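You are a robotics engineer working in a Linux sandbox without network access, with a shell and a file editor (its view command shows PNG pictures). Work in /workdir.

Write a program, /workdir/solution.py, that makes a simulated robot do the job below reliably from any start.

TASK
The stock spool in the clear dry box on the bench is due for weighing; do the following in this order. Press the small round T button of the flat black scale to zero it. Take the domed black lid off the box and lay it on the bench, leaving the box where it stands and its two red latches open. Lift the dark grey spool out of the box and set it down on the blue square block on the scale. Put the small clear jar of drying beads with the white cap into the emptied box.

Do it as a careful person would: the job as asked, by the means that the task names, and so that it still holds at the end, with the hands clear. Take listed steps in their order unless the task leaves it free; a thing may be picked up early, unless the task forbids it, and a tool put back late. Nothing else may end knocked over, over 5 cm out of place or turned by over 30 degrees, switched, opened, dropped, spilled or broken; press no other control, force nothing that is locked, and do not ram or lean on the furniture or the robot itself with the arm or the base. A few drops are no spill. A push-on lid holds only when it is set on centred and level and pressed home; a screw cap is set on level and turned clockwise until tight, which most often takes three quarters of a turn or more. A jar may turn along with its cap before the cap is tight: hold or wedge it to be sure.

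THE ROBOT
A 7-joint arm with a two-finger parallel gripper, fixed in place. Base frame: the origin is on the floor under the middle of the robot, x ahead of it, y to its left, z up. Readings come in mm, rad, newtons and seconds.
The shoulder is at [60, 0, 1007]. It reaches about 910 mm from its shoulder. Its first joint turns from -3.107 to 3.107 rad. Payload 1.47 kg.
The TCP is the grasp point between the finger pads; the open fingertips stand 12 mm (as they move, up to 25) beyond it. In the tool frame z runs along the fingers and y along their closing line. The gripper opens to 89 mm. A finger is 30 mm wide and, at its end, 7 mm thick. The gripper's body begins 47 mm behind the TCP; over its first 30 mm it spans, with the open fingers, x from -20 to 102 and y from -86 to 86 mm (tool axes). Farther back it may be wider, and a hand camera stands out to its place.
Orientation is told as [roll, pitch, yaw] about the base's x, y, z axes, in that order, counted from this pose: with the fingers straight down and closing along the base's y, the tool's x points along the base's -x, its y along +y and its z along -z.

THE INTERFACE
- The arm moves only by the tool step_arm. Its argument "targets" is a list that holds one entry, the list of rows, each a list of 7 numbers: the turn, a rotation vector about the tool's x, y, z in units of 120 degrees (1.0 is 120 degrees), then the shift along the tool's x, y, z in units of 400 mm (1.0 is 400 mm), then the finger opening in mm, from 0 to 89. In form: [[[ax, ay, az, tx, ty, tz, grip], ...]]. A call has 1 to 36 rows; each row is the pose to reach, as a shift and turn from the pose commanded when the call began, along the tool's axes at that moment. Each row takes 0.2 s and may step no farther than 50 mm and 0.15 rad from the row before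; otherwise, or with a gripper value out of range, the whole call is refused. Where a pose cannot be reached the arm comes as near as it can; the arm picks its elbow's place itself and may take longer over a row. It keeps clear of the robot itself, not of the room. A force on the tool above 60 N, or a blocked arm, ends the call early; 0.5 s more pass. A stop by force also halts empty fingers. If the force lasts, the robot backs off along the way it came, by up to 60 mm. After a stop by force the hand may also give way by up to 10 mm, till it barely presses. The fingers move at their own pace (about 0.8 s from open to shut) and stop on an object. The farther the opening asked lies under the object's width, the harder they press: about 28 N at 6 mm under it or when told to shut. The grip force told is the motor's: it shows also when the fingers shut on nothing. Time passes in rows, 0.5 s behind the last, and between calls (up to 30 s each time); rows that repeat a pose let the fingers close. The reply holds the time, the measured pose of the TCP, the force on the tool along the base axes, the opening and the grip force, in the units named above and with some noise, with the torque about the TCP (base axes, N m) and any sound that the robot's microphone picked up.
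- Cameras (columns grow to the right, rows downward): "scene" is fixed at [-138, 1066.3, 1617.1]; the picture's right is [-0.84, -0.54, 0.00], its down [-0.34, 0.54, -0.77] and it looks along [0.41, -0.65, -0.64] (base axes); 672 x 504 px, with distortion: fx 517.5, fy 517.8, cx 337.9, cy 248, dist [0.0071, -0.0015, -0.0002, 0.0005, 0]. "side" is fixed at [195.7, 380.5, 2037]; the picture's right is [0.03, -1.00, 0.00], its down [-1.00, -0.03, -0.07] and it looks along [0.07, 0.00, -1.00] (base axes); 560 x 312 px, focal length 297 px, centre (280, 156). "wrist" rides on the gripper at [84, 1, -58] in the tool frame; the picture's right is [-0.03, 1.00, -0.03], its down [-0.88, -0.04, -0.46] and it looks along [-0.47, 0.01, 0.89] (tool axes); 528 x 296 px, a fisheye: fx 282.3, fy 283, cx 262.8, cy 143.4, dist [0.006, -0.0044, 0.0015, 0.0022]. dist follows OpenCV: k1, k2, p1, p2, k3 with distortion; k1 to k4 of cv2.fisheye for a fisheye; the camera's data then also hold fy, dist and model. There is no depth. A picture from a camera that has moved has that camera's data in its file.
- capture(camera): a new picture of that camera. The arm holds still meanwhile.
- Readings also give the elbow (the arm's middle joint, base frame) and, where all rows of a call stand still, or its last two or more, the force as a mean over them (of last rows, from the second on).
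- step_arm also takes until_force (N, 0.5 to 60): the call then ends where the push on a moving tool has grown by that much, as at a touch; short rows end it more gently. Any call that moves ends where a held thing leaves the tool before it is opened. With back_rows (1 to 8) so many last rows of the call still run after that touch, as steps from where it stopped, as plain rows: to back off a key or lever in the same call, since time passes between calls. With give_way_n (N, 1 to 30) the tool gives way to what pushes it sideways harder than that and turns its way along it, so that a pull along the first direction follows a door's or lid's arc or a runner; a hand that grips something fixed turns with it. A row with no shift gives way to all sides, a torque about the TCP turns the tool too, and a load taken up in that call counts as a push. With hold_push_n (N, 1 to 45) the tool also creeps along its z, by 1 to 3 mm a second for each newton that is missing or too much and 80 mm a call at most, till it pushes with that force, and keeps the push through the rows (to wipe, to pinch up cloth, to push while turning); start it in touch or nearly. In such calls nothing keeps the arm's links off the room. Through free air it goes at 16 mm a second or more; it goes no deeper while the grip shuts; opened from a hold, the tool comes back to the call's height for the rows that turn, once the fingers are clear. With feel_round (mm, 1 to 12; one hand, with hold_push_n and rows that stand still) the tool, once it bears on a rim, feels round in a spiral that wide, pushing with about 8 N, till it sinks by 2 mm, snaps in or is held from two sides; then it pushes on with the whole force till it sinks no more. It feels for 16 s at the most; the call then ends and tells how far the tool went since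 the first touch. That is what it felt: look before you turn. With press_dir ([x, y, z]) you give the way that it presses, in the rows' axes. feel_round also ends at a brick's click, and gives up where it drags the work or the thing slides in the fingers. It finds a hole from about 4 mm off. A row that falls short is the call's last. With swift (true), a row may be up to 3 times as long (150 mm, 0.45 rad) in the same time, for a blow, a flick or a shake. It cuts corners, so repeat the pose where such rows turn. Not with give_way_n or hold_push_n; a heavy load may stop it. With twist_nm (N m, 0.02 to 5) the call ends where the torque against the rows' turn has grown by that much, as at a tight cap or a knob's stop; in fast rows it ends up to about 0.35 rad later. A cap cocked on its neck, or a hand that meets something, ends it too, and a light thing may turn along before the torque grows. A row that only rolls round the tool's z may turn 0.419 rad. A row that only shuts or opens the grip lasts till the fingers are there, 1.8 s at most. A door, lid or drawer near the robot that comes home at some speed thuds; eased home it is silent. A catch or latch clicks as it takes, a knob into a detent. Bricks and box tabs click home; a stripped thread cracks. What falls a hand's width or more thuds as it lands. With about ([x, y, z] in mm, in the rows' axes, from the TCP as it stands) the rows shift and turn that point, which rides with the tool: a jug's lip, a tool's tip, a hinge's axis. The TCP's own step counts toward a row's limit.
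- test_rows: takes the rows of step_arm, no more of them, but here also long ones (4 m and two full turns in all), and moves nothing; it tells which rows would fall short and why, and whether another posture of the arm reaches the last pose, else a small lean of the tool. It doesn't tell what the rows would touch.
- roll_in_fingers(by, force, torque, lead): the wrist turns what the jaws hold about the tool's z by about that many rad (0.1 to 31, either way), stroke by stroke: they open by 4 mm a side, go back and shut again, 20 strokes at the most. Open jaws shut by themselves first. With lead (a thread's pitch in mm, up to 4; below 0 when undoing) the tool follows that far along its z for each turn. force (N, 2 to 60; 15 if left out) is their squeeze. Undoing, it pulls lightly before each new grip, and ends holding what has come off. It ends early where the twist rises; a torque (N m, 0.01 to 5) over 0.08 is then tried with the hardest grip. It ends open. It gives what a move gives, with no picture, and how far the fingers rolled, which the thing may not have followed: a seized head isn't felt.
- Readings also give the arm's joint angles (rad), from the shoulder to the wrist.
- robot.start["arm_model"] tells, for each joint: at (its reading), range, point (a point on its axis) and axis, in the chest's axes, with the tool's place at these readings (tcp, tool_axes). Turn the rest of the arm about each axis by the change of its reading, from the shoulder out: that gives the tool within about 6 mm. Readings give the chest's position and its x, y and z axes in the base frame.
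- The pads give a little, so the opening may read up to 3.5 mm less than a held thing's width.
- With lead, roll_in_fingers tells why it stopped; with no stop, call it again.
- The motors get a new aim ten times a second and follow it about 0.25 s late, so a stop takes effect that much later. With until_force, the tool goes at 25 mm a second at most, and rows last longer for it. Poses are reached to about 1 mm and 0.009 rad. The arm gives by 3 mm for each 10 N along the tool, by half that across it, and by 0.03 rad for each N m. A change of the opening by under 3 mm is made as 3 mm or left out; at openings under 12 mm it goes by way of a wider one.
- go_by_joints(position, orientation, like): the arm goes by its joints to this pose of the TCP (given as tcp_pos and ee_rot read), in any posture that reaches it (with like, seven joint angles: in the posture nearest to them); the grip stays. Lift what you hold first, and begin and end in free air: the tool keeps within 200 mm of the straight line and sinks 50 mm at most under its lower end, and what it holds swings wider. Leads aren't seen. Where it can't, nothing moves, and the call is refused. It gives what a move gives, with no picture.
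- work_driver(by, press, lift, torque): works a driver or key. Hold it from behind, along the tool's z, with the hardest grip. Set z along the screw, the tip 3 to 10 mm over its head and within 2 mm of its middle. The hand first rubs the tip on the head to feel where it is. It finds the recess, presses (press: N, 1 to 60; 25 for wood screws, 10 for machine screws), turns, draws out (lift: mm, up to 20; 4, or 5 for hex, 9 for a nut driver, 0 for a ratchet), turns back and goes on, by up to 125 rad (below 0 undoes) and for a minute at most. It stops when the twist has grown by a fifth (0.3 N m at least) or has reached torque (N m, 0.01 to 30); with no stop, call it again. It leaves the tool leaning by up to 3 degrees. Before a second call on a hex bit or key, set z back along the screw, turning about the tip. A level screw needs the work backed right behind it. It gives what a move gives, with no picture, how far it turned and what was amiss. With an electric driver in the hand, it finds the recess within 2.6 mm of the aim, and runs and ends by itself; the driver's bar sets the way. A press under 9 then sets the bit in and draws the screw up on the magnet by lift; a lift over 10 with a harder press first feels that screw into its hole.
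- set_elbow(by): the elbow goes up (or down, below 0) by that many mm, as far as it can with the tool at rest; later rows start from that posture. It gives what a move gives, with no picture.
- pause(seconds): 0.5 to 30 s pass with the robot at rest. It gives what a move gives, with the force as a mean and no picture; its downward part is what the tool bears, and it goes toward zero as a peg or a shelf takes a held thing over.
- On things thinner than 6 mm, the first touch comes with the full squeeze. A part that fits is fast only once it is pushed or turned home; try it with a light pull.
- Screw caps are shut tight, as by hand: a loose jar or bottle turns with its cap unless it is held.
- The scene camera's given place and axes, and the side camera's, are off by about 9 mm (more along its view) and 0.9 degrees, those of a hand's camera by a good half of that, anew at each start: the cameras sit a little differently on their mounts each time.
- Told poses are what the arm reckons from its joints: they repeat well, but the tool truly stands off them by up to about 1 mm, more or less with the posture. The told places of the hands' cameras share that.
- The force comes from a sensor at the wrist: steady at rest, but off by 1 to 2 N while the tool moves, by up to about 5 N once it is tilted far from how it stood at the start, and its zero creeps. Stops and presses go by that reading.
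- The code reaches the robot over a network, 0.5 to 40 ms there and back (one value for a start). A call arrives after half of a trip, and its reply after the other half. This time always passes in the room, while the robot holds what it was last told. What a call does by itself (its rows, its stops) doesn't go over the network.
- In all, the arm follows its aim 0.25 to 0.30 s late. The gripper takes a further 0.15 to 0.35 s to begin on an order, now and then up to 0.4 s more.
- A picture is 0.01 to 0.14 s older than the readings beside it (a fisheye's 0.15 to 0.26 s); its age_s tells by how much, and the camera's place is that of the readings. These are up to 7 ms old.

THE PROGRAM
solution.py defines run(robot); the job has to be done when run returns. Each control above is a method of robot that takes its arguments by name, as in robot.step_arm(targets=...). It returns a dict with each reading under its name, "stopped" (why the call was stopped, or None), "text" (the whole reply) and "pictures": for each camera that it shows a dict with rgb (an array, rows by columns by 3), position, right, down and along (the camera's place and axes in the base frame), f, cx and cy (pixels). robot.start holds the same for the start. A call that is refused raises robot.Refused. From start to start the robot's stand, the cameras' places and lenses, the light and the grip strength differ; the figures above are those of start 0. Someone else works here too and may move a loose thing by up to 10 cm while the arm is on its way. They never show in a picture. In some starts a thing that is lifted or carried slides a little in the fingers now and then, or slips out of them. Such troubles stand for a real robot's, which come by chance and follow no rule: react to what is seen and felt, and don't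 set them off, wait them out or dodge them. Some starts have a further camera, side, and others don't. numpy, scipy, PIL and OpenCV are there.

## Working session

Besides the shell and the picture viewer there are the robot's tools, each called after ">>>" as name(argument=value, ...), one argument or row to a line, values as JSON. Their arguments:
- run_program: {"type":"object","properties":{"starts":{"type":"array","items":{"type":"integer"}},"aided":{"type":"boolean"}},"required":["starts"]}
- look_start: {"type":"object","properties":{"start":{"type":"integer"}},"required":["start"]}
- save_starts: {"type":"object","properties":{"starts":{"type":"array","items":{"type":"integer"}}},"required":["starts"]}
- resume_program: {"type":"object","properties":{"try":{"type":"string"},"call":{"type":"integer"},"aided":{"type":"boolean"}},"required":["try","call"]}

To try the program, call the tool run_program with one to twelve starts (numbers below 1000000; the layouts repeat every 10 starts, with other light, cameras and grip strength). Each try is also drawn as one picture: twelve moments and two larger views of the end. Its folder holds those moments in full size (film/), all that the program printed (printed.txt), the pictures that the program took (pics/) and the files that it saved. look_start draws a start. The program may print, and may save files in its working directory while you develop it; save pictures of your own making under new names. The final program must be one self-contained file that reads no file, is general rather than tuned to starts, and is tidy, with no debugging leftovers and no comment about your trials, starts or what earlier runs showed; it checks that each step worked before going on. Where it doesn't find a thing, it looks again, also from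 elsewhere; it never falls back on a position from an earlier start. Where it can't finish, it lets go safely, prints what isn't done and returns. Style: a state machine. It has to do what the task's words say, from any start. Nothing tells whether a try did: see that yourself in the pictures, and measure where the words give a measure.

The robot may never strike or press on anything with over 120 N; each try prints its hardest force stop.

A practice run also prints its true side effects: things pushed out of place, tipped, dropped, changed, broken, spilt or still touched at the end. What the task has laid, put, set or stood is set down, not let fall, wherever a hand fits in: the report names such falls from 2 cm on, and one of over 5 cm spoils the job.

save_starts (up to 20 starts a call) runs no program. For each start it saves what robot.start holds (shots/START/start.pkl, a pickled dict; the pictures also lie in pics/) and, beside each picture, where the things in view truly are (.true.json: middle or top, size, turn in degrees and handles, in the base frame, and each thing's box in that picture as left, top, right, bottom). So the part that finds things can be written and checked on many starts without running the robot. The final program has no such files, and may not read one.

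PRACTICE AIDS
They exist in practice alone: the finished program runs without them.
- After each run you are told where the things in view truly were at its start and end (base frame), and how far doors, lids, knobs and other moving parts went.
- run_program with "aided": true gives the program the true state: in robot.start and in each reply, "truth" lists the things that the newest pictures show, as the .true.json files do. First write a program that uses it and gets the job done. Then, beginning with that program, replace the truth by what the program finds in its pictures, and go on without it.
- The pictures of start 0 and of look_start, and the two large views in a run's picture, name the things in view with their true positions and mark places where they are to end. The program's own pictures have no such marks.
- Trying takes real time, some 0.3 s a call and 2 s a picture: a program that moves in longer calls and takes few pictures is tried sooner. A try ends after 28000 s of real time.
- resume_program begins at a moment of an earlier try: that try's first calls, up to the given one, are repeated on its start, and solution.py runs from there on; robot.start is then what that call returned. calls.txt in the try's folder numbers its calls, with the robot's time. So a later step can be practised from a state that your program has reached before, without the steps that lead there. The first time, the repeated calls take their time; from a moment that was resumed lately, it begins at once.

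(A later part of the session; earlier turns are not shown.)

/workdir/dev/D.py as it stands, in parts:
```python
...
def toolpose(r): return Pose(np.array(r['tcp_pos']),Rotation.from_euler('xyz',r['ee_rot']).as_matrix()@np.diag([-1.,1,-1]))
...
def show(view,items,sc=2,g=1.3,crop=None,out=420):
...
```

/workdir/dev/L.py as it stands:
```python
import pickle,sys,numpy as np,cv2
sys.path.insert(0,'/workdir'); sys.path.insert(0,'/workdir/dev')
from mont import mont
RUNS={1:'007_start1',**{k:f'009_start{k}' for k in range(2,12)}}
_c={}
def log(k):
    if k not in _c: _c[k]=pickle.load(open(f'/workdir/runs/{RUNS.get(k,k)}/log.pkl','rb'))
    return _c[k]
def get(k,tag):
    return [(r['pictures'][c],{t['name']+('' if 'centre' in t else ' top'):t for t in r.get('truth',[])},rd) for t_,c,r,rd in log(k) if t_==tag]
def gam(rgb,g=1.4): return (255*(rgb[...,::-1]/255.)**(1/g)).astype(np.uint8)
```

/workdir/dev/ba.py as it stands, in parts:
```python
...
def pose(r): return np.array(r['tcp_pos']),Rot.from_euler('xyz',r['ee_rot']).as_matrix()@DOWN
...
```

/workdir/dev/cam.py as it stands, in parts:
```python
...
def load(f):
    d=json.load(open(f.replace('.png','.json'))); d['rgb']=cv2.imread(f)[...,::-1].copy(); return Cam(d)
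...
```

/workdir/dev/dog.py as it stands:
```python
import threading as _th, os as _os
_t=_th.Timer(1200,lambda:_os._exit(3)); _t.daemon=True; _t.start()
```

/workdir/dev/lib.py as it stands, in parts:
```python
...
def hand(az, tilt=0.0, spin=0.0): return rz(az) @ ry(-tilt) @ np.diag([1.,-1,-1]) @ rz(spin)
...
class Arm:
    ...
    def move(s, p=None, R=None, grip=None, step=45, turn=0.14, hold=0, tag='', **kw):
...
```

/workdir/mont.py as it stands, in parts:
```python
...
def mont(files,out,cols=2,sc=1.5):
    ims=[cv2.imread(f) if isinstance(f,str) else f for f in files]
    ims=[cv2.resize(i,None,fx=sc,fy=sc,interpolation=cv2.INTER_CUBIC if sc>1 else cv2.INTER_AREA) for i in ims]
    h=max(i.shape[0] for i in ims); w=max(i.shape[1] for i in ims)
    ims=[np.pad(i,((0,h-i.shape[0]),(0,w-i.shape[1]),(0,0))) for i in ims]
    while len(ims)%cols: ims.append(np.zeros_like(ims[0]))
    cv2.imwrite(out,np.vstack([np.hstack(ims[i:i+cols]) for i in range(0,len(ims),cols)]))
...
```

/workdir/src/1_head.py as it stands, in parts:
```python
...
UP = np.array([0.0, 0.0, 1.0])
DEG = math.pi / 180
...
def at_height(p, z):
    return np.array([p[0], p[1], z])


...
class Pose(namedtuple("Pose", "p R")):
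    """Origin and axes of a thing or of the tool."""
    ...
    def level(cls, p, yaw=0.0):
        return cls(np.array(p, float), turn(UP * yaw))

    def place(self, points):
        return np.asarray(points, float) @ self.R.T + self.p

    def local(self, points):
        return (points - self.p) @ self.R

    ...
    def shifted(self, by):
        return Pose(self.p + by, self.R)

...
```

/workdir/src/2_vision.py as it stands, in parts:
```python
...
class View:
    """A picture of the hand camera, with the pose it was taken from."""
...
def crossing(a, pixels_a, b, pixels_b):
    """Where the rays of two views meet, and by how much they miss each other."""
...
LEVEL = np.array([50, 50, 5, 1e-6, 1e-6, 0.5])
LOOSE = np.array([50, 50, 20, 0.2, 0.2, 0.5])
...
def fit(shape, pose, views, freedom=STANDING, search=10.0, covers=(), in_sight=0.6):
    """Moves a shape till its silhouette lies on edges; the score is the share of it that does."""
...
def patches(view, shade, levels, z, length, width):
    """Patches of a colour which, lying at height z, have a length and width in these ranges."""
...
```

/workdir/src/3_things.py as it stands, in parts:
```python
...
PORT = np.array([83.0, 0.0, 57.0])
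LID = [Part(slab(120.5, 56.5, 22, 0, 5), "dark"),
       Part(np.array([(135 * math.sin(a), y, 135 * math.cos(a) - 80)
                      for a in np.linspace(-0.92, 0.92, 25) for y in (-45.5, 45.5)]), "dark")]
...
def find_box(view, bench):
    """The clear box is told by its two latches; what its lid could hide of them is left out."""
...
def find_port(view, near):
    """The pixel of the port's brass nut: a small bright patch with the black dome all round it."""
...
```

>>> run_program(
  starts=[2,10,9],
  aided=true,
)

```text
start 2: the program ran to its end; ended at 6 s after 6 calls; force stops 0; side effects: none; picture: runs/013_start2/film.png
truly, at the start (base frame, mm): kitchen scale tare button middle [589.0, 100.0, 874.0], slid to -0.0 (shut 0.0, open 2.0); rear dry box middle [319.0, 562.0, 942.0], turned -48.0 degrees; filament spool middle [319.0, 562.0, 962.0], turned 42.0 degrees; weighing riser top [643.0, 222.0, 902.0], turned 15.0 degrees; desiccant jar middle [115.0, 716.0, 919.0], turned -48.0 degrees; rear dry box right latch middle [372.0, 503.0, 1035.0], turned to 60.0 degrees (shut 0.0, open 60.0)
truly, at the end (base frame, mm): kitchen scale tare button middle [589.0, 100.0, 874.0], slid to -0.0 (shut 0.0, open 2.0); rear dry box middle [319.0, 562.0, 942.0], turned -48.0 degrees; filament spool middle [319.0, 562.0, 962.0], turned 42.0 degrees; weighing riser top [643.0, 222.0, 902.0], turned 15.0 degrees; desiccant jar middle [115.0, 716.0, 919.0], turned -48.0 degrees
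truly, parts that move: kitchen scale tare button slides from 0 (shut) to 2 (open) mm: -0 at the start, -0 to -0 on the way, -0 at the end; rear dry box right latch turns from 0 (shut) to 60 (open) degrees: 60 at the start, 60 to 60 on the way, 60 at the end
Not done: zeroing the scale, laying the lid on the bench, setting the spool on the block, putting the jar into the box (a pose was out of reach).
TROUBLE survey Trouble('a pose was out of reach') | TROUBLE survey Trouble('a pose was out of reach') | TROUBLE survey Trouble('a pose was out of reach') | TROUBLE survey Trouble('a pose was out of reach') | TROUBLE survey Trouble('a pose was out of reach') | TROUBLE survey Trouble('a pose was out of reach')

start 10: the program ran to its end; ended at 6 s after 6 calls; force stops 0; side effects: none; picture: runs/013_start10/film.png
truly, at the start (base frame, mm): kitchen scale tare button middle [568.0, 154.0, 872.0], slid to -0.0 (shut 0.0, open 2.0); rear dry box middle [242.0, 579.0, 940.0], turned -41.0 degrees; filament spool middle [242.0, 579.0, 961.0], turned 49.0 degrees; weighing riser top [599.0, 290.0, 901.0], turned -63.0 degrees; desiccant jar middle [21.0, 705.0, 917.0], turned -41.0 degrees; rear dry box top [242.0, 579.0, 863.0], turned -41.0 degrees; rear dry box left latch middle [182.0, 631.0, 1033.0], turned to 60.0 degrees (shut 0.0, open 60.0); rear dry box lid middle [242.0, 579.0, 1056.0], turned -41.0 degrees; jar lid middle [21.0, 705.0, 977.0], turned -41.0 degrees; rear dry box right latch middle [302.0, 527.0, 1033.0], turned to 60.0 degrees (shut 0.0, open 60.0)
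truly, at the end (base frame, mm): kitchen scale tare button middle [568.0, 154.0, 872.0], slid to -0.0 (shut 0.0, open 2.0); rear dry box middle [242.0, 579.0, 940.0], turned -41.0 degrees; filament spool middle [242.0, 579.0, 961.0], turned 49.0 degrees; weighing riser top [599.0, 290.0, 901.0], turned -63.0 degrees; desiccant jar middle [21.0, 705.0, 917.0], turned -41.0 degrees; rear dry box top [242.0, 579.0, 863.0], turned -41.0 degrees; jar lid middle [21.0, 705.0, 977.0], turned -41.0 degrees; rear dry box left latch middle [182.0, 631.0, 1033.0], turned to 60.0 degrees (shut 0.0, open 60.0)
truly, parts that move: kitchen scale tare button slides from 0 (shut) to 2 (open) mm: -0 at the start, -0 to -0 on the way, -0 at the end; rear dry box left latch turns from 0 (shut) to 60 (open) degrees: 60 at the start, 60 to 60 on the way, 60 at the end; rear dry box right latch turns from 0 (shut) to 60 (open) degrees: 60 at the start, 60 to 60 on the way, 60 at the end
Not done: zeroing the scale, laying the lid on the bench, setting the spool on the block, putting the jar into the box (a pose was out of reach).
TROUBLE survey Trouble('a pose was out of reach') | TROUBLE survey Trouble('a pose was out of reach') | TROUBLE survey Trouble('a pose was out of reach') | TROUBLE survey Trouble('a pose was out of reach') | TROUBLE survey Trouble('a pose was out of reach') | TROUBLE survey Trouble('a pose was out of reach')

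start 9: the program ran to its end; ended at 236 s after 159 calls; force stops 0; side effects: none; picture: runs/013_start9/film.png
truly, at the start (base frame, mm): kitchen scale tare button middle [591.0, 130.0, 867.0], slid to -0.0 (shut 0.0, open 2.0); rear dry box middle [330.0, 598.0, 935.0], turned -49.0 degrees; filament spool middle [330.0, 598.0, 956.0], turned 41.0 degrees; weighing riser top [642.0, 254.0, 895.0], turned -91.0 degrees; desiccant jar middle [129.0, 755.0, 912.0], turned -49.0 degrees; rear dry box right latch middle [382.0, 538.0, 1028.0], turned to 60.0 degrees (shut 0.0, open 60.0); rear dry box lid middle [330.0, 598.0, 1051.0], turned -49.0 degrees; rear dry box left latch middle [278.0, 658.0, 1028.0], turned to 60.0 degrees (shut 0.0, open 60.0)
truly, at the end (base frame, mm): kitchen scale tare button middle [591.0, 130.0, 867.0], slid to -0.0 (shut 0.0, open 2.0); rear dry box middle [330.0, 598.0, 935.0], turned -49.0 degrees; filament spool middle [640.0, 251.0, 996.0], turned 41.0 degrees; weighing riser top [643.0, 253.0, 895.0], turned -91.0 degrees; desiccant jar middle [331.0, 597.0, 923.0], turned -3.0 degrees; rear dry box right latch middle [382.0, 538.0, 1028.0], turned to 60.0 degrees (shut 0.0, open 60.0); rear dry box left latch middle [278.0, 658.0, 1028.0], turned to 60.0 degrees (shut 0.0, open 60.0); jar lid middle [331.0, 597.0, 983.0], turned -3.0 degrees; rear dry box lid middle [470.0, 418.0, 876.0], turned -55.0 degrees; printed clip middle [521.0, 574.0, 856.0], turned 180.0 degrees; sanding block middle [519.0, 678.0, 863.0], turned -18.0 degrees; nail brush middle [456.0, 805.0, 865.0], turned -143.0 degrees
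truly, parts that move: kitchen scale tare button slides from 0 (shut) to 2 (open) mm: -0 at the start, -0 to 0.9 on the way, -0 at the end; rear dry box right latch turns from 0 (shut) to 60 (open) degrees: 60 at the start, 60 to 60 on the way, 60 at the end; rear dry box left latch turns from 0 (shut) to 60 (open) degrees: 60 at the start, 60 to 60 on the way, 60 at the end; tool drawer slides from 0 (shut) to 380 (open) mm: 41.1 at the start, 41.1 to 41.1 on the way, 41.1 at the end; spares drawer slides from 0 (shut) to 380 (open) mm: 0 at the start, 0 to 0 on the way, 0 at the end; dryer heat dial turns from -50 (shut) to 50 (open) degrees: -50 at the start, -50 to -50 on the way, -50 at the end; dryer start key slides from 0 (shut) to 2 (open) mm: -0 at the start, -0 to -0 on the way, -0 at the end
TROUBLE lay_lid Slipped('it slipped out of the fingers') | TROUBLE grip_lid Trouble("the lid's port was not seen")
```

```bash
cd /workdir; head -5 runs/013_start2/trace.txt; head -5 runs/013_start10/trace.txt; grep -v look runs/013_start9/trace.txt | cut -c1-150 | sed -n '20,200p'; wc -l src/*
```

```text
STATE survey
   1 2.5 [ 360   91 1290] st 559 F [-0.3, 0.1, -0.2] g 88.8    OUT OF REACH 
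TROUBLE survey Trouble('a pose was out of reach')
STATE survey
   2 3.2 [ 360   90 1291] st 559 F [-0.2, 0.3, -0.4] g 88.8    OUT OF REACH 
STATE survey
   1 2.4 [-114  396 1270] st 495 F [0.3, -0.2, 0.3] g 88.8    OUT OF REACH 
TROUBLE survey Trouble('a pose was out of reach')
STATE survey
   2 3.2 [-114  396 1270] st 496 F [0.4, -0.3, 0.1] g 88.8    OUT OF REACH 
   27 30.8 [ 609  192 1155] st 629 F [0.6, 0.5, 1.6] g 88.8     
STATE press_tare
   29 36.9 [ 586  172 1095] st 459 F [0.6, 0.0, 0.5] g 88.8     
   30 37.8 [ 585  171 1096] st 459 F [0.3, 0.5, 0.0] g 88.8     
   32 40.1 [591 130 954] st 510 F [-0.4, 0.2, 0.2] g 0.0     
   33 41.1 [592 130 954] st 511 F [-0.6, -0.1, 0.3] g 0.0     
   35 42.4 [592 131 906] st 494 F [-0.5, 0.1, 0.3] g 0.0     
   36 46.1 [593 130 892] st 491 F [-1.3, 0.5, 3.4] g 0.0 u9 row 15: the force on the tool changed b click  
   37 47.7 [591 129 954] st 508 F [-0.5, 0.0, 0.1] g 0.0     
STATE check_zero
   38 50.7 [591 129 954] st 508 F [-0.4, 0.0, -0.1] g 0.0     
STATE find_lid
   40 51.8 [ 591  130 1013] st 534 F [-0.3, 0.4, -0.1] g 0.0     
   41 53.4 [ 591  130 1135] st 601 F [-0.2, 0.5, 0.5] g 0.0     
   42 55.3 [ 496  368 1150] st 567 F [0.2, 0.0, 0.3] g 88.8     
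   43 57.4 [ 293  549 1161] st 537 F [0.0, -0.1, -0.2] g 88.8     
   44 58.3 [ 294  548 1161] st 537 F [0.4, 0.1, 0.1] g 88.8     
STATE grip_lid
   46 61.2 [ 428  565 1146] st 564 F [0.7, 0.7, 2.0] g 24.0     
   47 62.1 [ 428  565 1144] st 563 F [0.8, 1.0, 2.0] g 24.0     
   49 63.2 [ 399  635 1130] st 583 F [0.7, 0.7, 1.5] g 24.0     
   50 64.2 [ 400  634 1130] st 583 F [0.6, 0.5, 1.9] g 24.0     
   52 65.1 [ 400  637 1115] st 581 F [0.9, 0.6, 2.3] g 24.0     
   53 67.2 [ 400  638 1093] st 572 F [0.8, 0.6, 2.1] g 24.0 u3    
   54 69.0 [ 400  638 1093] st 572 F [0.3, 0.6, 2.0] g 12.8     
   55 71.3 [ 400  638 1104] st 577 F [1.6, 0.6, 0.5] g 12.8   pop   [lid in hand [-44. -78.  18.] tilt 3]
STATE lay_lid
   56 73.2 [ 398  639 1159] st 601 F [0.9, 0.6, 0.6] g 12.8      [lid in hand [-61. -68.  35.] tilt 19]
   57 74.3 [ 436  592 1158] st 593 F [0.9, 0.8, 1.6] g 0.0  row 4: the held thing left the tool; th    [lid in hand [-57. -81. 106.] tilt 0]
TROUBLE lay_lid Slipped('it slipped out of the fingers')
STATE find_lid
   58 76.9 [ 295  533 1177] st 536 F [0.3, -0.3, 0.5] g 88.8     
   59 77.8 [ 295  534 1177] st 537 F [0.3, 0.4, 0.3] g 88.8     
STATE grip_lid
   61 81.2 [ 609  327 1134] st 553 F [-0.3, 0.6, -0.7] g 23.6     
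   62 83.5 [612 325 938] st 500 F [-0.3, -0.1, -0.4] g 23.6     
   63 84.5 [611 327 940] st 499 F [-0.7, 0.1, -0.6] g 23.6     
   65 85.4 [673 290 923] st 518 F [-1.1, 0.7, -0.1] g 23.6     
   66 86.3 [676 285 924] st 517 F [-0.7, -0.2, -0.7] g 23.6     
   68 87.5 [675 286 984] st 524 F [-1.0, -0.2, -0.8] g 23.6     
   69 90.2 [ 675  285 1134] st 567 F [-0.6, -0.2, -0.7] g 23.6     
   70 92.0 [ 483  220 1134] st 410 F [-0.9, 0.0, -0.3] g 23.6     
   71 94.3 [482 219 942] st 338 F [-0.2, 0.0, -0.3] g 23.6     
   72 95.2 [483 219 942] st 338 F [-0.4, -0.1, -0.4] g 23.6     
   74 96.3 [548 182 926] st 353 F [-0.5, 0.0, -0.4] g 23.6     
   75 97.2 [547 180 927] st 351 F [-0.9, -0.1, -0.3] g 23.6     
TROUBLE grip_lid Trouble("the lid's port was not seen")
STATE find_lid
   77 100.0 [ 590  161 1176] st 513 F [0.0, 0.2, 0.1] g 88.8     
   78 100.9 [ 591  160 1177] st 514 F [0.3, 0.1, 0.5] g 88.8     
   80 103.8 [ 491  383 1170] st 514 F [-0.1, 0.1, -0.2] g 88.8     
   81 105.8 [ 296  547 1161] st 538 F [0.6, 0.2, 0.3] g 88.8     
   82 106.7 [ 294  549 1162] st 537 F [0.0, 0.1, -0.2] g 88.8     
STATE grip_lid
   84 109.4 [ 437  582 1142] st 581 F [0.6, 1.0, 1.6] g 24.0     
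   85 110.3 [ 438  581 1143] st 581 F [0.8, 0.7, 2.1] g 24.0     
   87 111.3 [ 413  650 1129] st 601 F [1.5, 0.2, 2.2] g 24.0     
   88 112.2 [ 410  653 1128] st 602 F [0.9, 0.3, 2.0] g 24.0     
   90 113.3 [ 411  654 1112] st 599 F [0.7, 1.3, 2.0] g 24.0     
   91 115.5 [ 410  654 1090] st 588 F [0.9, 0.8, 2.1] g 24.0 u3    
   92 117.2 [ 410  654 1090] st 588 F [1.0, 0.6, 2.0] g 12.8     
   93 119.3 [ 411  654 1102] st 593 F [1.2, -0.1, -0.2] g 12.8      [lid in hand [-43. -79.  13.] tilt 2]
STATE lay_lid
   94 121.2 [ 410  655 1159] st 615 F [1.0, 0.6, 0.5] g 13.2      [lid in hand [-44. -79.  24.] tilt 10]
   95 124.3 [ 543  452 1160] st 606 F [0.6, 0.8, 0.5] g 13.2      [lid in hand [-43. -78.  26.] tilt 11]
   96 126.9 [546 452 973] st 548 F [1.3, 0.8, 0.6] g 13.2      [lid in hand [-42. -79.  27.] tilt 12]
   97 132.6 [545 452 917] st 540 F [0.6, 0.9, 2.7] g 12.4 u3 row 26: the force on the tool changed b    [lid in hand [-36. -82.  19.] tilt 0]
   98 134.5 [545 452 917] st 540 F [1.0, 1.1, 2.3] g 26.0     
   99 135.8 [544 451 947] st 542 F [1.0, 0.4, 1.7] g 26.0     
   100 137.0 [ 545  452 1007] st 553 F [0.4, 1.3, 1.9] g 26.0     
   101 138.8 [ 545  452 1134] st 594 F [1.1, 1.2, 1.8] g 26.0     
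STATE find_lid
   102 141.5 [ 441  350 1177] st 477 F [0.0, 1.0, 0.2] g 88.4     
   103 142.5 [ 442  350 1177] st 477 F [0.1, 0.6, 0.1] g 88.4     
STATE find_spool
   105 145.2 [ 296  548 1161] st 538 F [0.0, 0.3, 0.5] g 88.4     
   106 146.9 [ 295  548 1162] st 539 F [0.4, 0.2, 0.4] g 88.4     
STATE grip_spool
   108 148.4 [ 328  597 1094] st 530 F [-0.2, 0.7, 0.2] g 81.6     
   109 149.3 [ 327  596 1095] st 529 F [0.2, 0.5, 0.6] g 81.6     
   111 150.3 [ 327  596 1084] st 526 F [-0.2, 0.6, 0.5] g 81.6     
   112 153.2 [ 328  596 1050] st 511 F [-0.1, 0.5, 0.4] g 81.6 u3    
   113 155.2 [ 328  596 1050] st 511 F [-1.8, 1.1, 0.7] g 66.0     
   114 157.1 [ 328  595 1069] st 520 F [0.0, 0.5, -9.3] g 66.0      [spool in hand [-50.  -0.  80.] tilt 90]
STATE set_spool
   115 161.0 [ 329  595 1254] st 623 F [0.0, 0.3, -9.3] g 66.0      [spool in hand [-50.  -1.  81.] tilt 90]
   116 164.5 [ 496  424 1253] st 576 F [-0.1, 0.0, -9.4] g 66.0      [spool in hand [-53.  -0.  85.] tilt 90]
   118 168.3 [ 641  252 1171] st 549 F [0.8, 0.0, -9.2] g 66.0      [spool in hand [-56.  -1.  88.] tilt 90]
   119 169.8 [ 641  253 1120] st 520 F [-0.1, 0.4, -8.8] g 66.0      [spool in hand [-57.   0.  89.] tilt 90]
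   120 172.7 [ 642  252 1101] st 508 F [0.7, 0.5, -4.0] g 66.0 u10 row 12: the force on the tool changed b    [spool in hand [-57.  -0.  88.] tilt 90]
   121 175.8 [ 642  253 1100] st 507 F [0.6, 0.5, 0.5] g 78.8      <spool moved [-4. -3.  0.] tilt 90.0>
   122 177.2 [ 641  253 1130] st 523 F [0.3, 0.4, 0.4] g 78.8     
STATE find_spool
   123 180.1 [ 646   82 1163] st 629 F [0.9, 0.9, 1.7] g 88.8     
   124 181.8 [ 646   79 1162] st 631 F [1.0, 1.0, 2.4] g 88.8     
   126 184.1 [ 609  200 1196] st 545 F [0.7, -0.2, 0.9] g 88.8     
   127 185.0 [ 608  200 1195] st 544 F [0.4, 0.3, 0.5] g 88.8     
STATE find_jar
   129 186.9 [ 490  405 1180] st 532 F [0.0, 0.4, -0.1] g 88.8     
   130 188.8 [ 296  548 1162] st 537 F [0.5, 0.1, 1.0] g 88.8     
   131 189.8 [ 294  549 1162] st 537 F [0.4, 0.4, 0.3] g 88.8     
   133 191.6 [ 133  693 1119] st 584 F [0.4, 0.4, 0.8] g 88.8     
   134 192.5 [ 131  694 1120] st 586 F [0.5, 0.9, 1.0] g 88.8     
STATE grip_jar
   136 194.5 [ 126  734 1031] st 621 F [0.2, 0.5, 0.6] g 86.0     
   137 196.2 [ 128  734 1028] st 620 F [0.0, 0.5, 0.6] g 86.0     
   139 197.3 [ 128  740 1016] st 621 F [0.4, 0.3, 0.6] g 86.0     
   140 200.2 [128 752 982] st 621 F [0.5, 0.6, 0.5] g 86.0 u3    
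   141 201.9 [129 753 982] st 622 F [0.5, 0.4, 0.9] g 67.6     
   142 203.5 [ 129  752 1008] st 629 F [-0.1, 0.2, -1.1] g 67.6      [jar in hand [-22.   1.  67.] tilt 0]
STATE stow_jar
   143 207.0 [ 186  641 1193] st 629 F [0.0, 0.7, -1.2] g 67.6      [jar in hand [-23.   0.  67.] tilt 0]
   144 209.5 [ 275  545 1202] st 571 F [0.5, 1.0, -1.2] g 67.6      [jar in hand [-23.  -0.  67.] tilt 16]
   145 210.9 [ 298  566 1177] st 577 F [0.2, -0.1, -0.3] g 67.6      [jar in hand [-23.  -0.  67.] tilt 16]
   146 211.8 [ 297  565 1178] st 577 F [0.1, 0.8, -0.7] g 67.6      [jar in hand [-23.  -0.  67.] tilt 16]
   149 212.8 [ 297  565 1172] st 574 F [0.3, 0.6, -0.7] g 67.6      [jar in hand [-22.   0.  67.] tilt 16]
   150 216.5 [ 297  564 1127] st 547 F [0.5, 0.6, -0.9] g 67.6 u4     [jar in hand [-22.   0.  67.] tilt 16]
   151 221.1 [ 332  596 1042] st 604 F [-0.2, 0.5, -0.3] g 67.6 u4     [jar in hand [-23.   0.  66.] tilt 0]
   152 226.2 [333 595 994] st 587 F [0.0, 0.3, 1.2] g 67.6 u4 row 23: the force on the tool changed b    [jar in hand [-23.   0.  67.] tilt 0]
   153 227.9 [333 595 994] st 587 F [0.0, 0.3, 1.1] g 80.4     
   154 229.3 [ 333  595 1023] st 598 F [-0.2, 0.5, 1.4] g 80.4     
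   155 230.4 [ 332  595 1083] st 623 F [0.2, 0.8, 1.1] g 80.4     
   156 231.5 [ 323  573 1134] st 630 F [-0.1, 0.7, 0.9] g 80.4     
STATE find_jar
   157 234.6 [ 295  548 1162] st 538 F [0.2, 0.5, 0.6] g 88.4     
   158 235.6 [ 294  550 1162] st 538 F [0.5, 0.3, 0.3] g 88.4     
STATE withdraw
  102 src/1_head.py
  269 src/2_vision.py
  160 src/3_things.py
  136 src/4_arm.py
  458 src/5_job.py
 1125 total
```

```bash
cd /workdir; cat >> dev/D.py <<'E'
def rv(run,*ns):
    """views of a dev run by call number (all if none)"""
    e,m=pickle.load(open(f'/workdir/runs/{run}/cal.pkl','rb')); out=[]; T={}
    for tag,c,r,rd in log(run):
        for src in (rd,r): T.update({t['name']+('' if 'centre' in t else ' top'):t for t in src.get('truth') or []})
        n=int(tag.split(':')[1])
        if c=='wrist' and (not ns or n in ns or tag.split(':')[0] in ns):
            v=View(r['pictures'][c],toolpose(rd),rd['finger_gap'],e); v.T=dict(T); v.tag=tag; v.n=n; v.z=m[0,2] if m is not None else None; v.rd=rd; out.append(v)
    return out
def label(im,t): cv2.putText(im,t,(4,14),0,0.5,(0,0,0),3); cv2.putText(im,t,(4,14),0,0.5,(255,255,255),1); return im
def sheet(run,*ns,cols=3,sc=1.0): mont([label(gam(v.rgb,1.2).copy(),v.tag) for v in rv(run,*ns)],'/workdir/v/m.png',cols,sc)
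E
python3 - <<'E'
import sys; sys.path.insert(0,'dev')
from D import *
a,b=rv('013_start9',48,51); t=a.T['rear dry box lid']; lid=Pose.level(at_height(t['centre'],a.z+175),(t['yaw']+90)*DEG); port=lid.place(PORT)
p,m=crossing(a,find_port(a,port),b,find_port(b,port)); print(lid.local(p),m)
v=rv('013_start9',60)[0]; box=find_box(v,v.z); print(v.T['rear dry box lid']['centre'],v.T['rear dry box lid']['yaw'])
g=[box.shifted(UP*174)]
for z in (v.z,v.z+174): g+=[Pose.level(at_height(p.p,z),p.yaw) for p in patches(v,"dark",(-95,-70),z+20,(200,300),(95,165))]
F=[fit(LID,fit(LID,x,[v],LEVEL,20).pose,[v],LOOSE) for x in g]
for f in F: print(f.pose.p.round(),f.pose.tilt/DEG,f.score)
mont([show(v,[(LID,f.pose) for f in F],1)]+[label(gam(x.rgb,1.2).copy(),x.tag) for x in rv('013_start9',48,51,117,125,128,138,147,159)],'v/m.png',3,1)
E
cat runs/013_start10/calls.txt | head -3; ls runs/013_start10
```

```text
[83.93132144 -0.20581734 61.18622691] 0.12599883428959988
[341.0, 614.0, 1050.0] -50.0
[ 341.  614. 1024.] 1.3301918385971274 0.8888888888888888
[626. 223. 821.] 2.496785219398564 1.0
[ 341.  614. 1024.] 1.3328053998942089 0.8888888888888888
1 2.4 s step_arm
2 3.2 s step_arm
3 3.9 s step_arm
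cal.pkl
calls.txt
film
film.png
log.pkl
pics
printed.txt
solution.py
trace.txt
```

View /workdir/v/m.png

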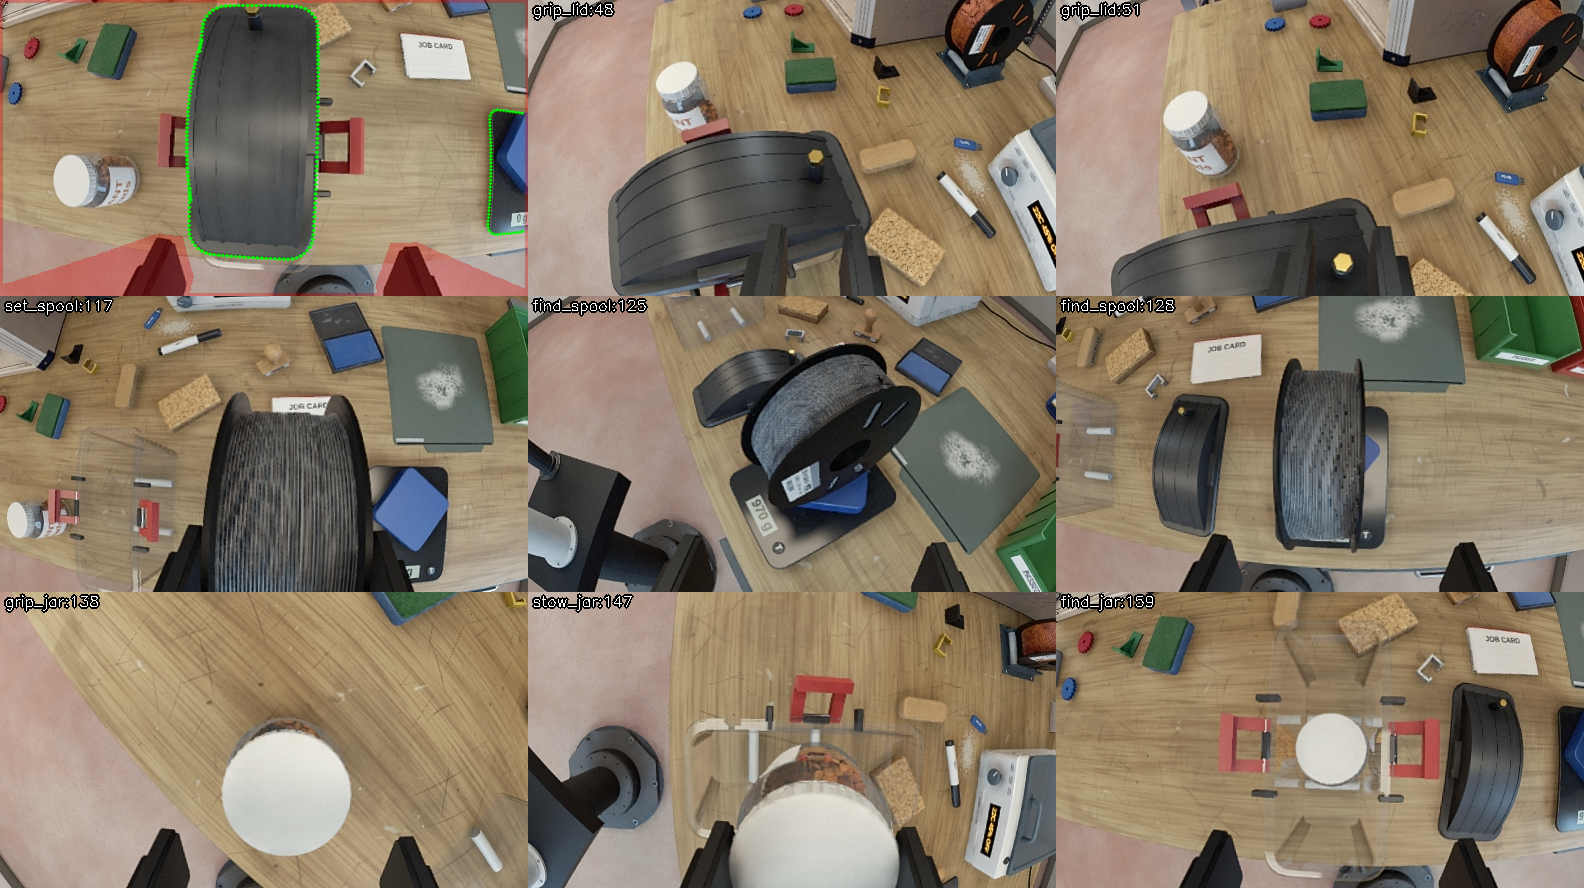

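```bash
cd /workdir; cat > dev/e9.py <<'E'
def run(robot):
    A=Arm(robot)
    def ov(a,r=440,l=38):
        a=rad(a); x=A.move([60+r*math.cos(a),r*math.sin(a),1282],hand(a,rad(l)),tag='sweep')
        if any('out of reach' in k for k in x): print(x['text'])
    A.say=lambda t:print(t,np.round(A.r['joint angles'],2),A.r['elbow'])
    ov(117)
    for a in (101,117,97,77,57,37,17,-3,37,77,117): ov(a)
E
cat dev/dog.py dev/lib.py dev/e9.py > solution.py
```

```text
(no output)
```

>>> run_program(
  starts=[10],
  aided=true,
)

```text
start 10: the program ran to its end; ended at 22 s after 12 calls; force stops 0; side effects: none; picture: runs/014_start10/film.png
truly, at the start (base frame, mm): kitchen scale tare button middle [568.0, 154.0, 872.0], slid to -0.0 (shut 0.0, open 2.0); rear dry box middle [242.0, 579.0, 940.0], turned -41.0 degrees; filament spool middle [242.0, 579.0, 961.0], turned 49.0 degrees; weighing riser top [599.0, 290.0, 901.0], turned -63.0 degrees; desiccant jar middle [21.0, 705.0, 917.0], turned -41.0 degrees; rear dry box top [242.0, 579.0, 863.0], turned -41.0 degrees; rear dry box left latch middle [182.0, 631.0, 1033.0], turned to 60.0 degrees (shut 0.0, open 60.0); rear dry box lid middle [242.0, 579.0, 1056.0], turned -41.0 degrees; jar lid middle [21.0, 705.0, 977.0], turned -41.0 degrees; rear dry box right latch middle [302.0, 527.0, 1033.0], turned to 60.0 degrees (shut 0.0, open 60.0)
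truly, at the end (base frame, mm): kitchen scale tare button middle [568.0, 154.0, 872.0], slid to -0.0 (shut 0.0, open 2.0); rear dry box middle [242.0, 579.0, 940.0], turned -41.0 degrees; filament spool middle [242.0, 579.0, 961.0], turned 49.0 degrees; weighing riser top [599.0, 290.0, 901.0], turned -63.0 degrees; desiccant jar middle [21.0, 705.0, 917.0], turned -41.0 degrees; rear dry box top [242.0, 579.0, 863.0], turned -41.0 degrees; rear dry box left latch middle [182.0, 631.0, 1033.0], turned to 60.0 degrees (shut 0.0, open 60.0); rear dry box lid middle [242.0, 579.0, 1056.0], turned -41.0 degrees; jar lid middle [21.0, 705.0, 977.0], turned -41.0 degrees
truly, parts that move: kitchen scale tare button slides from 0 (shut) to 2 (open) mm: -0 at the start, -0 to -0 on the way, -0 at the end; rear dry box left latch turns from 0 (shut) to 60 (open) degrees: 60 at the start, 60 to 60 on the way, 60 at the end; rear dry box right latch turns from 0 (shut) to 60 (open) degrees: 60 at the start, 60 to 60 on the way, 60 at the end
the robot's body; short by 14.0 mm and 0.122 rad)
joints allow a turn about the tool's z of: [0.175, -3.142]
chest position: [-0.1, 0.0, 1007.2]
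chest axes: [[1.0, 0.0, 0.0], [0.0, 1.0, 0.0], [0.0, 0.0, 1.0]]
sweep reach 480 err [ 0.2  0.2 -0.6] 0.008 [ 1.51 -0.5   0.16  1.87  0.15  1.11 -0.11] [46.1, -94.9, 1288.9]
sweep reach 480 err [51.7 18.2  0.4] 0.130 [ 1.6  -0.52  0.2   1.88  0.18  1.12 -0.13] [52.0, -102.0, 1286.0]
t: 4.8
tcp_pos: [-88.1, 410.2, 1282.4]
ee_rot: [0.007, 0.662, -1.225]
wrist_force: [0.0, -0.3, 0.4]
moment: [0.01, 0.0, 0.01]
finger_gap: 88.8
grip_force: 0.0
joint angles: [1.599, -0.524, 0.204, 1.881, 0.176, 1.115, -0.127]
elbow: [52.0, -102.0, 1286.0]
out of reach, approached as far as the arm can: row 2 (row 2: the arm would meet the robot's body; short by 15.0 mm and 0.035 rad)
joints allow a turn about the tool's z of: [0.349, -0.349]
chest position: [-0.1, 0.0, 1007.2]
chest axes: [[1.0, 0.0, 0.0], [0.0, 1.0, 0.0], [0.0, 0.0, 1.0]]
sweep reach 480 err [0.7 0.2 0.3] 0.006 [ 1.48 -0.5   0.13  1.88  0.13  1.1  -0.1 ] [44.1, -95.0, 1288.9]
sweep reach 480 err [ 0.  -0.4 -0.6] 0.004 [ 1.31 -0.5   0.02  1.88  0.02  1.1  -0.02] [35.0, -90.2, 1289.0]
sweep reach 480 err [-0.  -1.3  0.2] 0.003 [ 1.16 -0.5  -0.11  1.88 -0.1   1.1   0.07] [27.0, -89.9, 1288.9]
sweep reach 480 err [-0.5  0.3  1. ] 0.007 [ 0.97 -0.51 -0.2   1.87 -0.19  1.11  0.14] [13.0, -88.0, 1287.9]
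sweep reach 480 err [ 0.6 -0.1 -1.5] 0.008 [ 0.81 -0.54 -0.32  1.88 -0.29  1.13  0.21] [-1.8, -88.8, 1284.1]
sweep reach 480 err [-0.5 -0.4  0.4] 0.006 [ 0.65 -0.58 -0.42  1.86 -0.43  1.17  0.31] [-21.9, -89.9, 1279.1]
sweep reach 480 err [-0.5 -0.2 -0.3] 0.007 [ 1.   -0.51 -0.22  1.87 -0.2   1.12  0.14] [15.9, -90.0, 1287.0]
sweep reach 480 err [-0.5  0.8 -0.8] 0.007 [ 1.31 -0.5   0.03  1.88  0.01  1.09 -0.  ] [34.1, -90.0, 1289.2]
sweep reach 480 err [64.4  7.1  1. ] 0.148 [ 1.57 -0.57  0.2   1.92  0.2   1.13 -0.15] [50.0, -114.9, 1281.1]
t: 22.0
tcp_pos: [-75.4, 399.1, 1283.0]
ee_rot: [-0.004, 0.666, -1.25]
wrist_force: [0.3, -0.3, 0.3]
moment: [0.02, 0.02, 0.02]
finger_gap: 88.8
grip_force: 0.1
joint angles: [1.571, -0.572, 0.195, 1.915, 0.204, 1.129, -0.147]
elbow: [50.0, -114.9, 1281.1]
out of reach, approached as far as the arm can: row 6 (row 6: the arm would meet the robot's body; short by 21.0 mm and 0.052 rad)
joints allow a turn about the tool's z of: [0.524, -3.491]
chest position: [-0.1, 0.0, 1007.2]
chest axes: [[1.0, 0.0, 0.0], [0.0, 1.0, 0.0], [0.0, 0.0, 1.0]]
```

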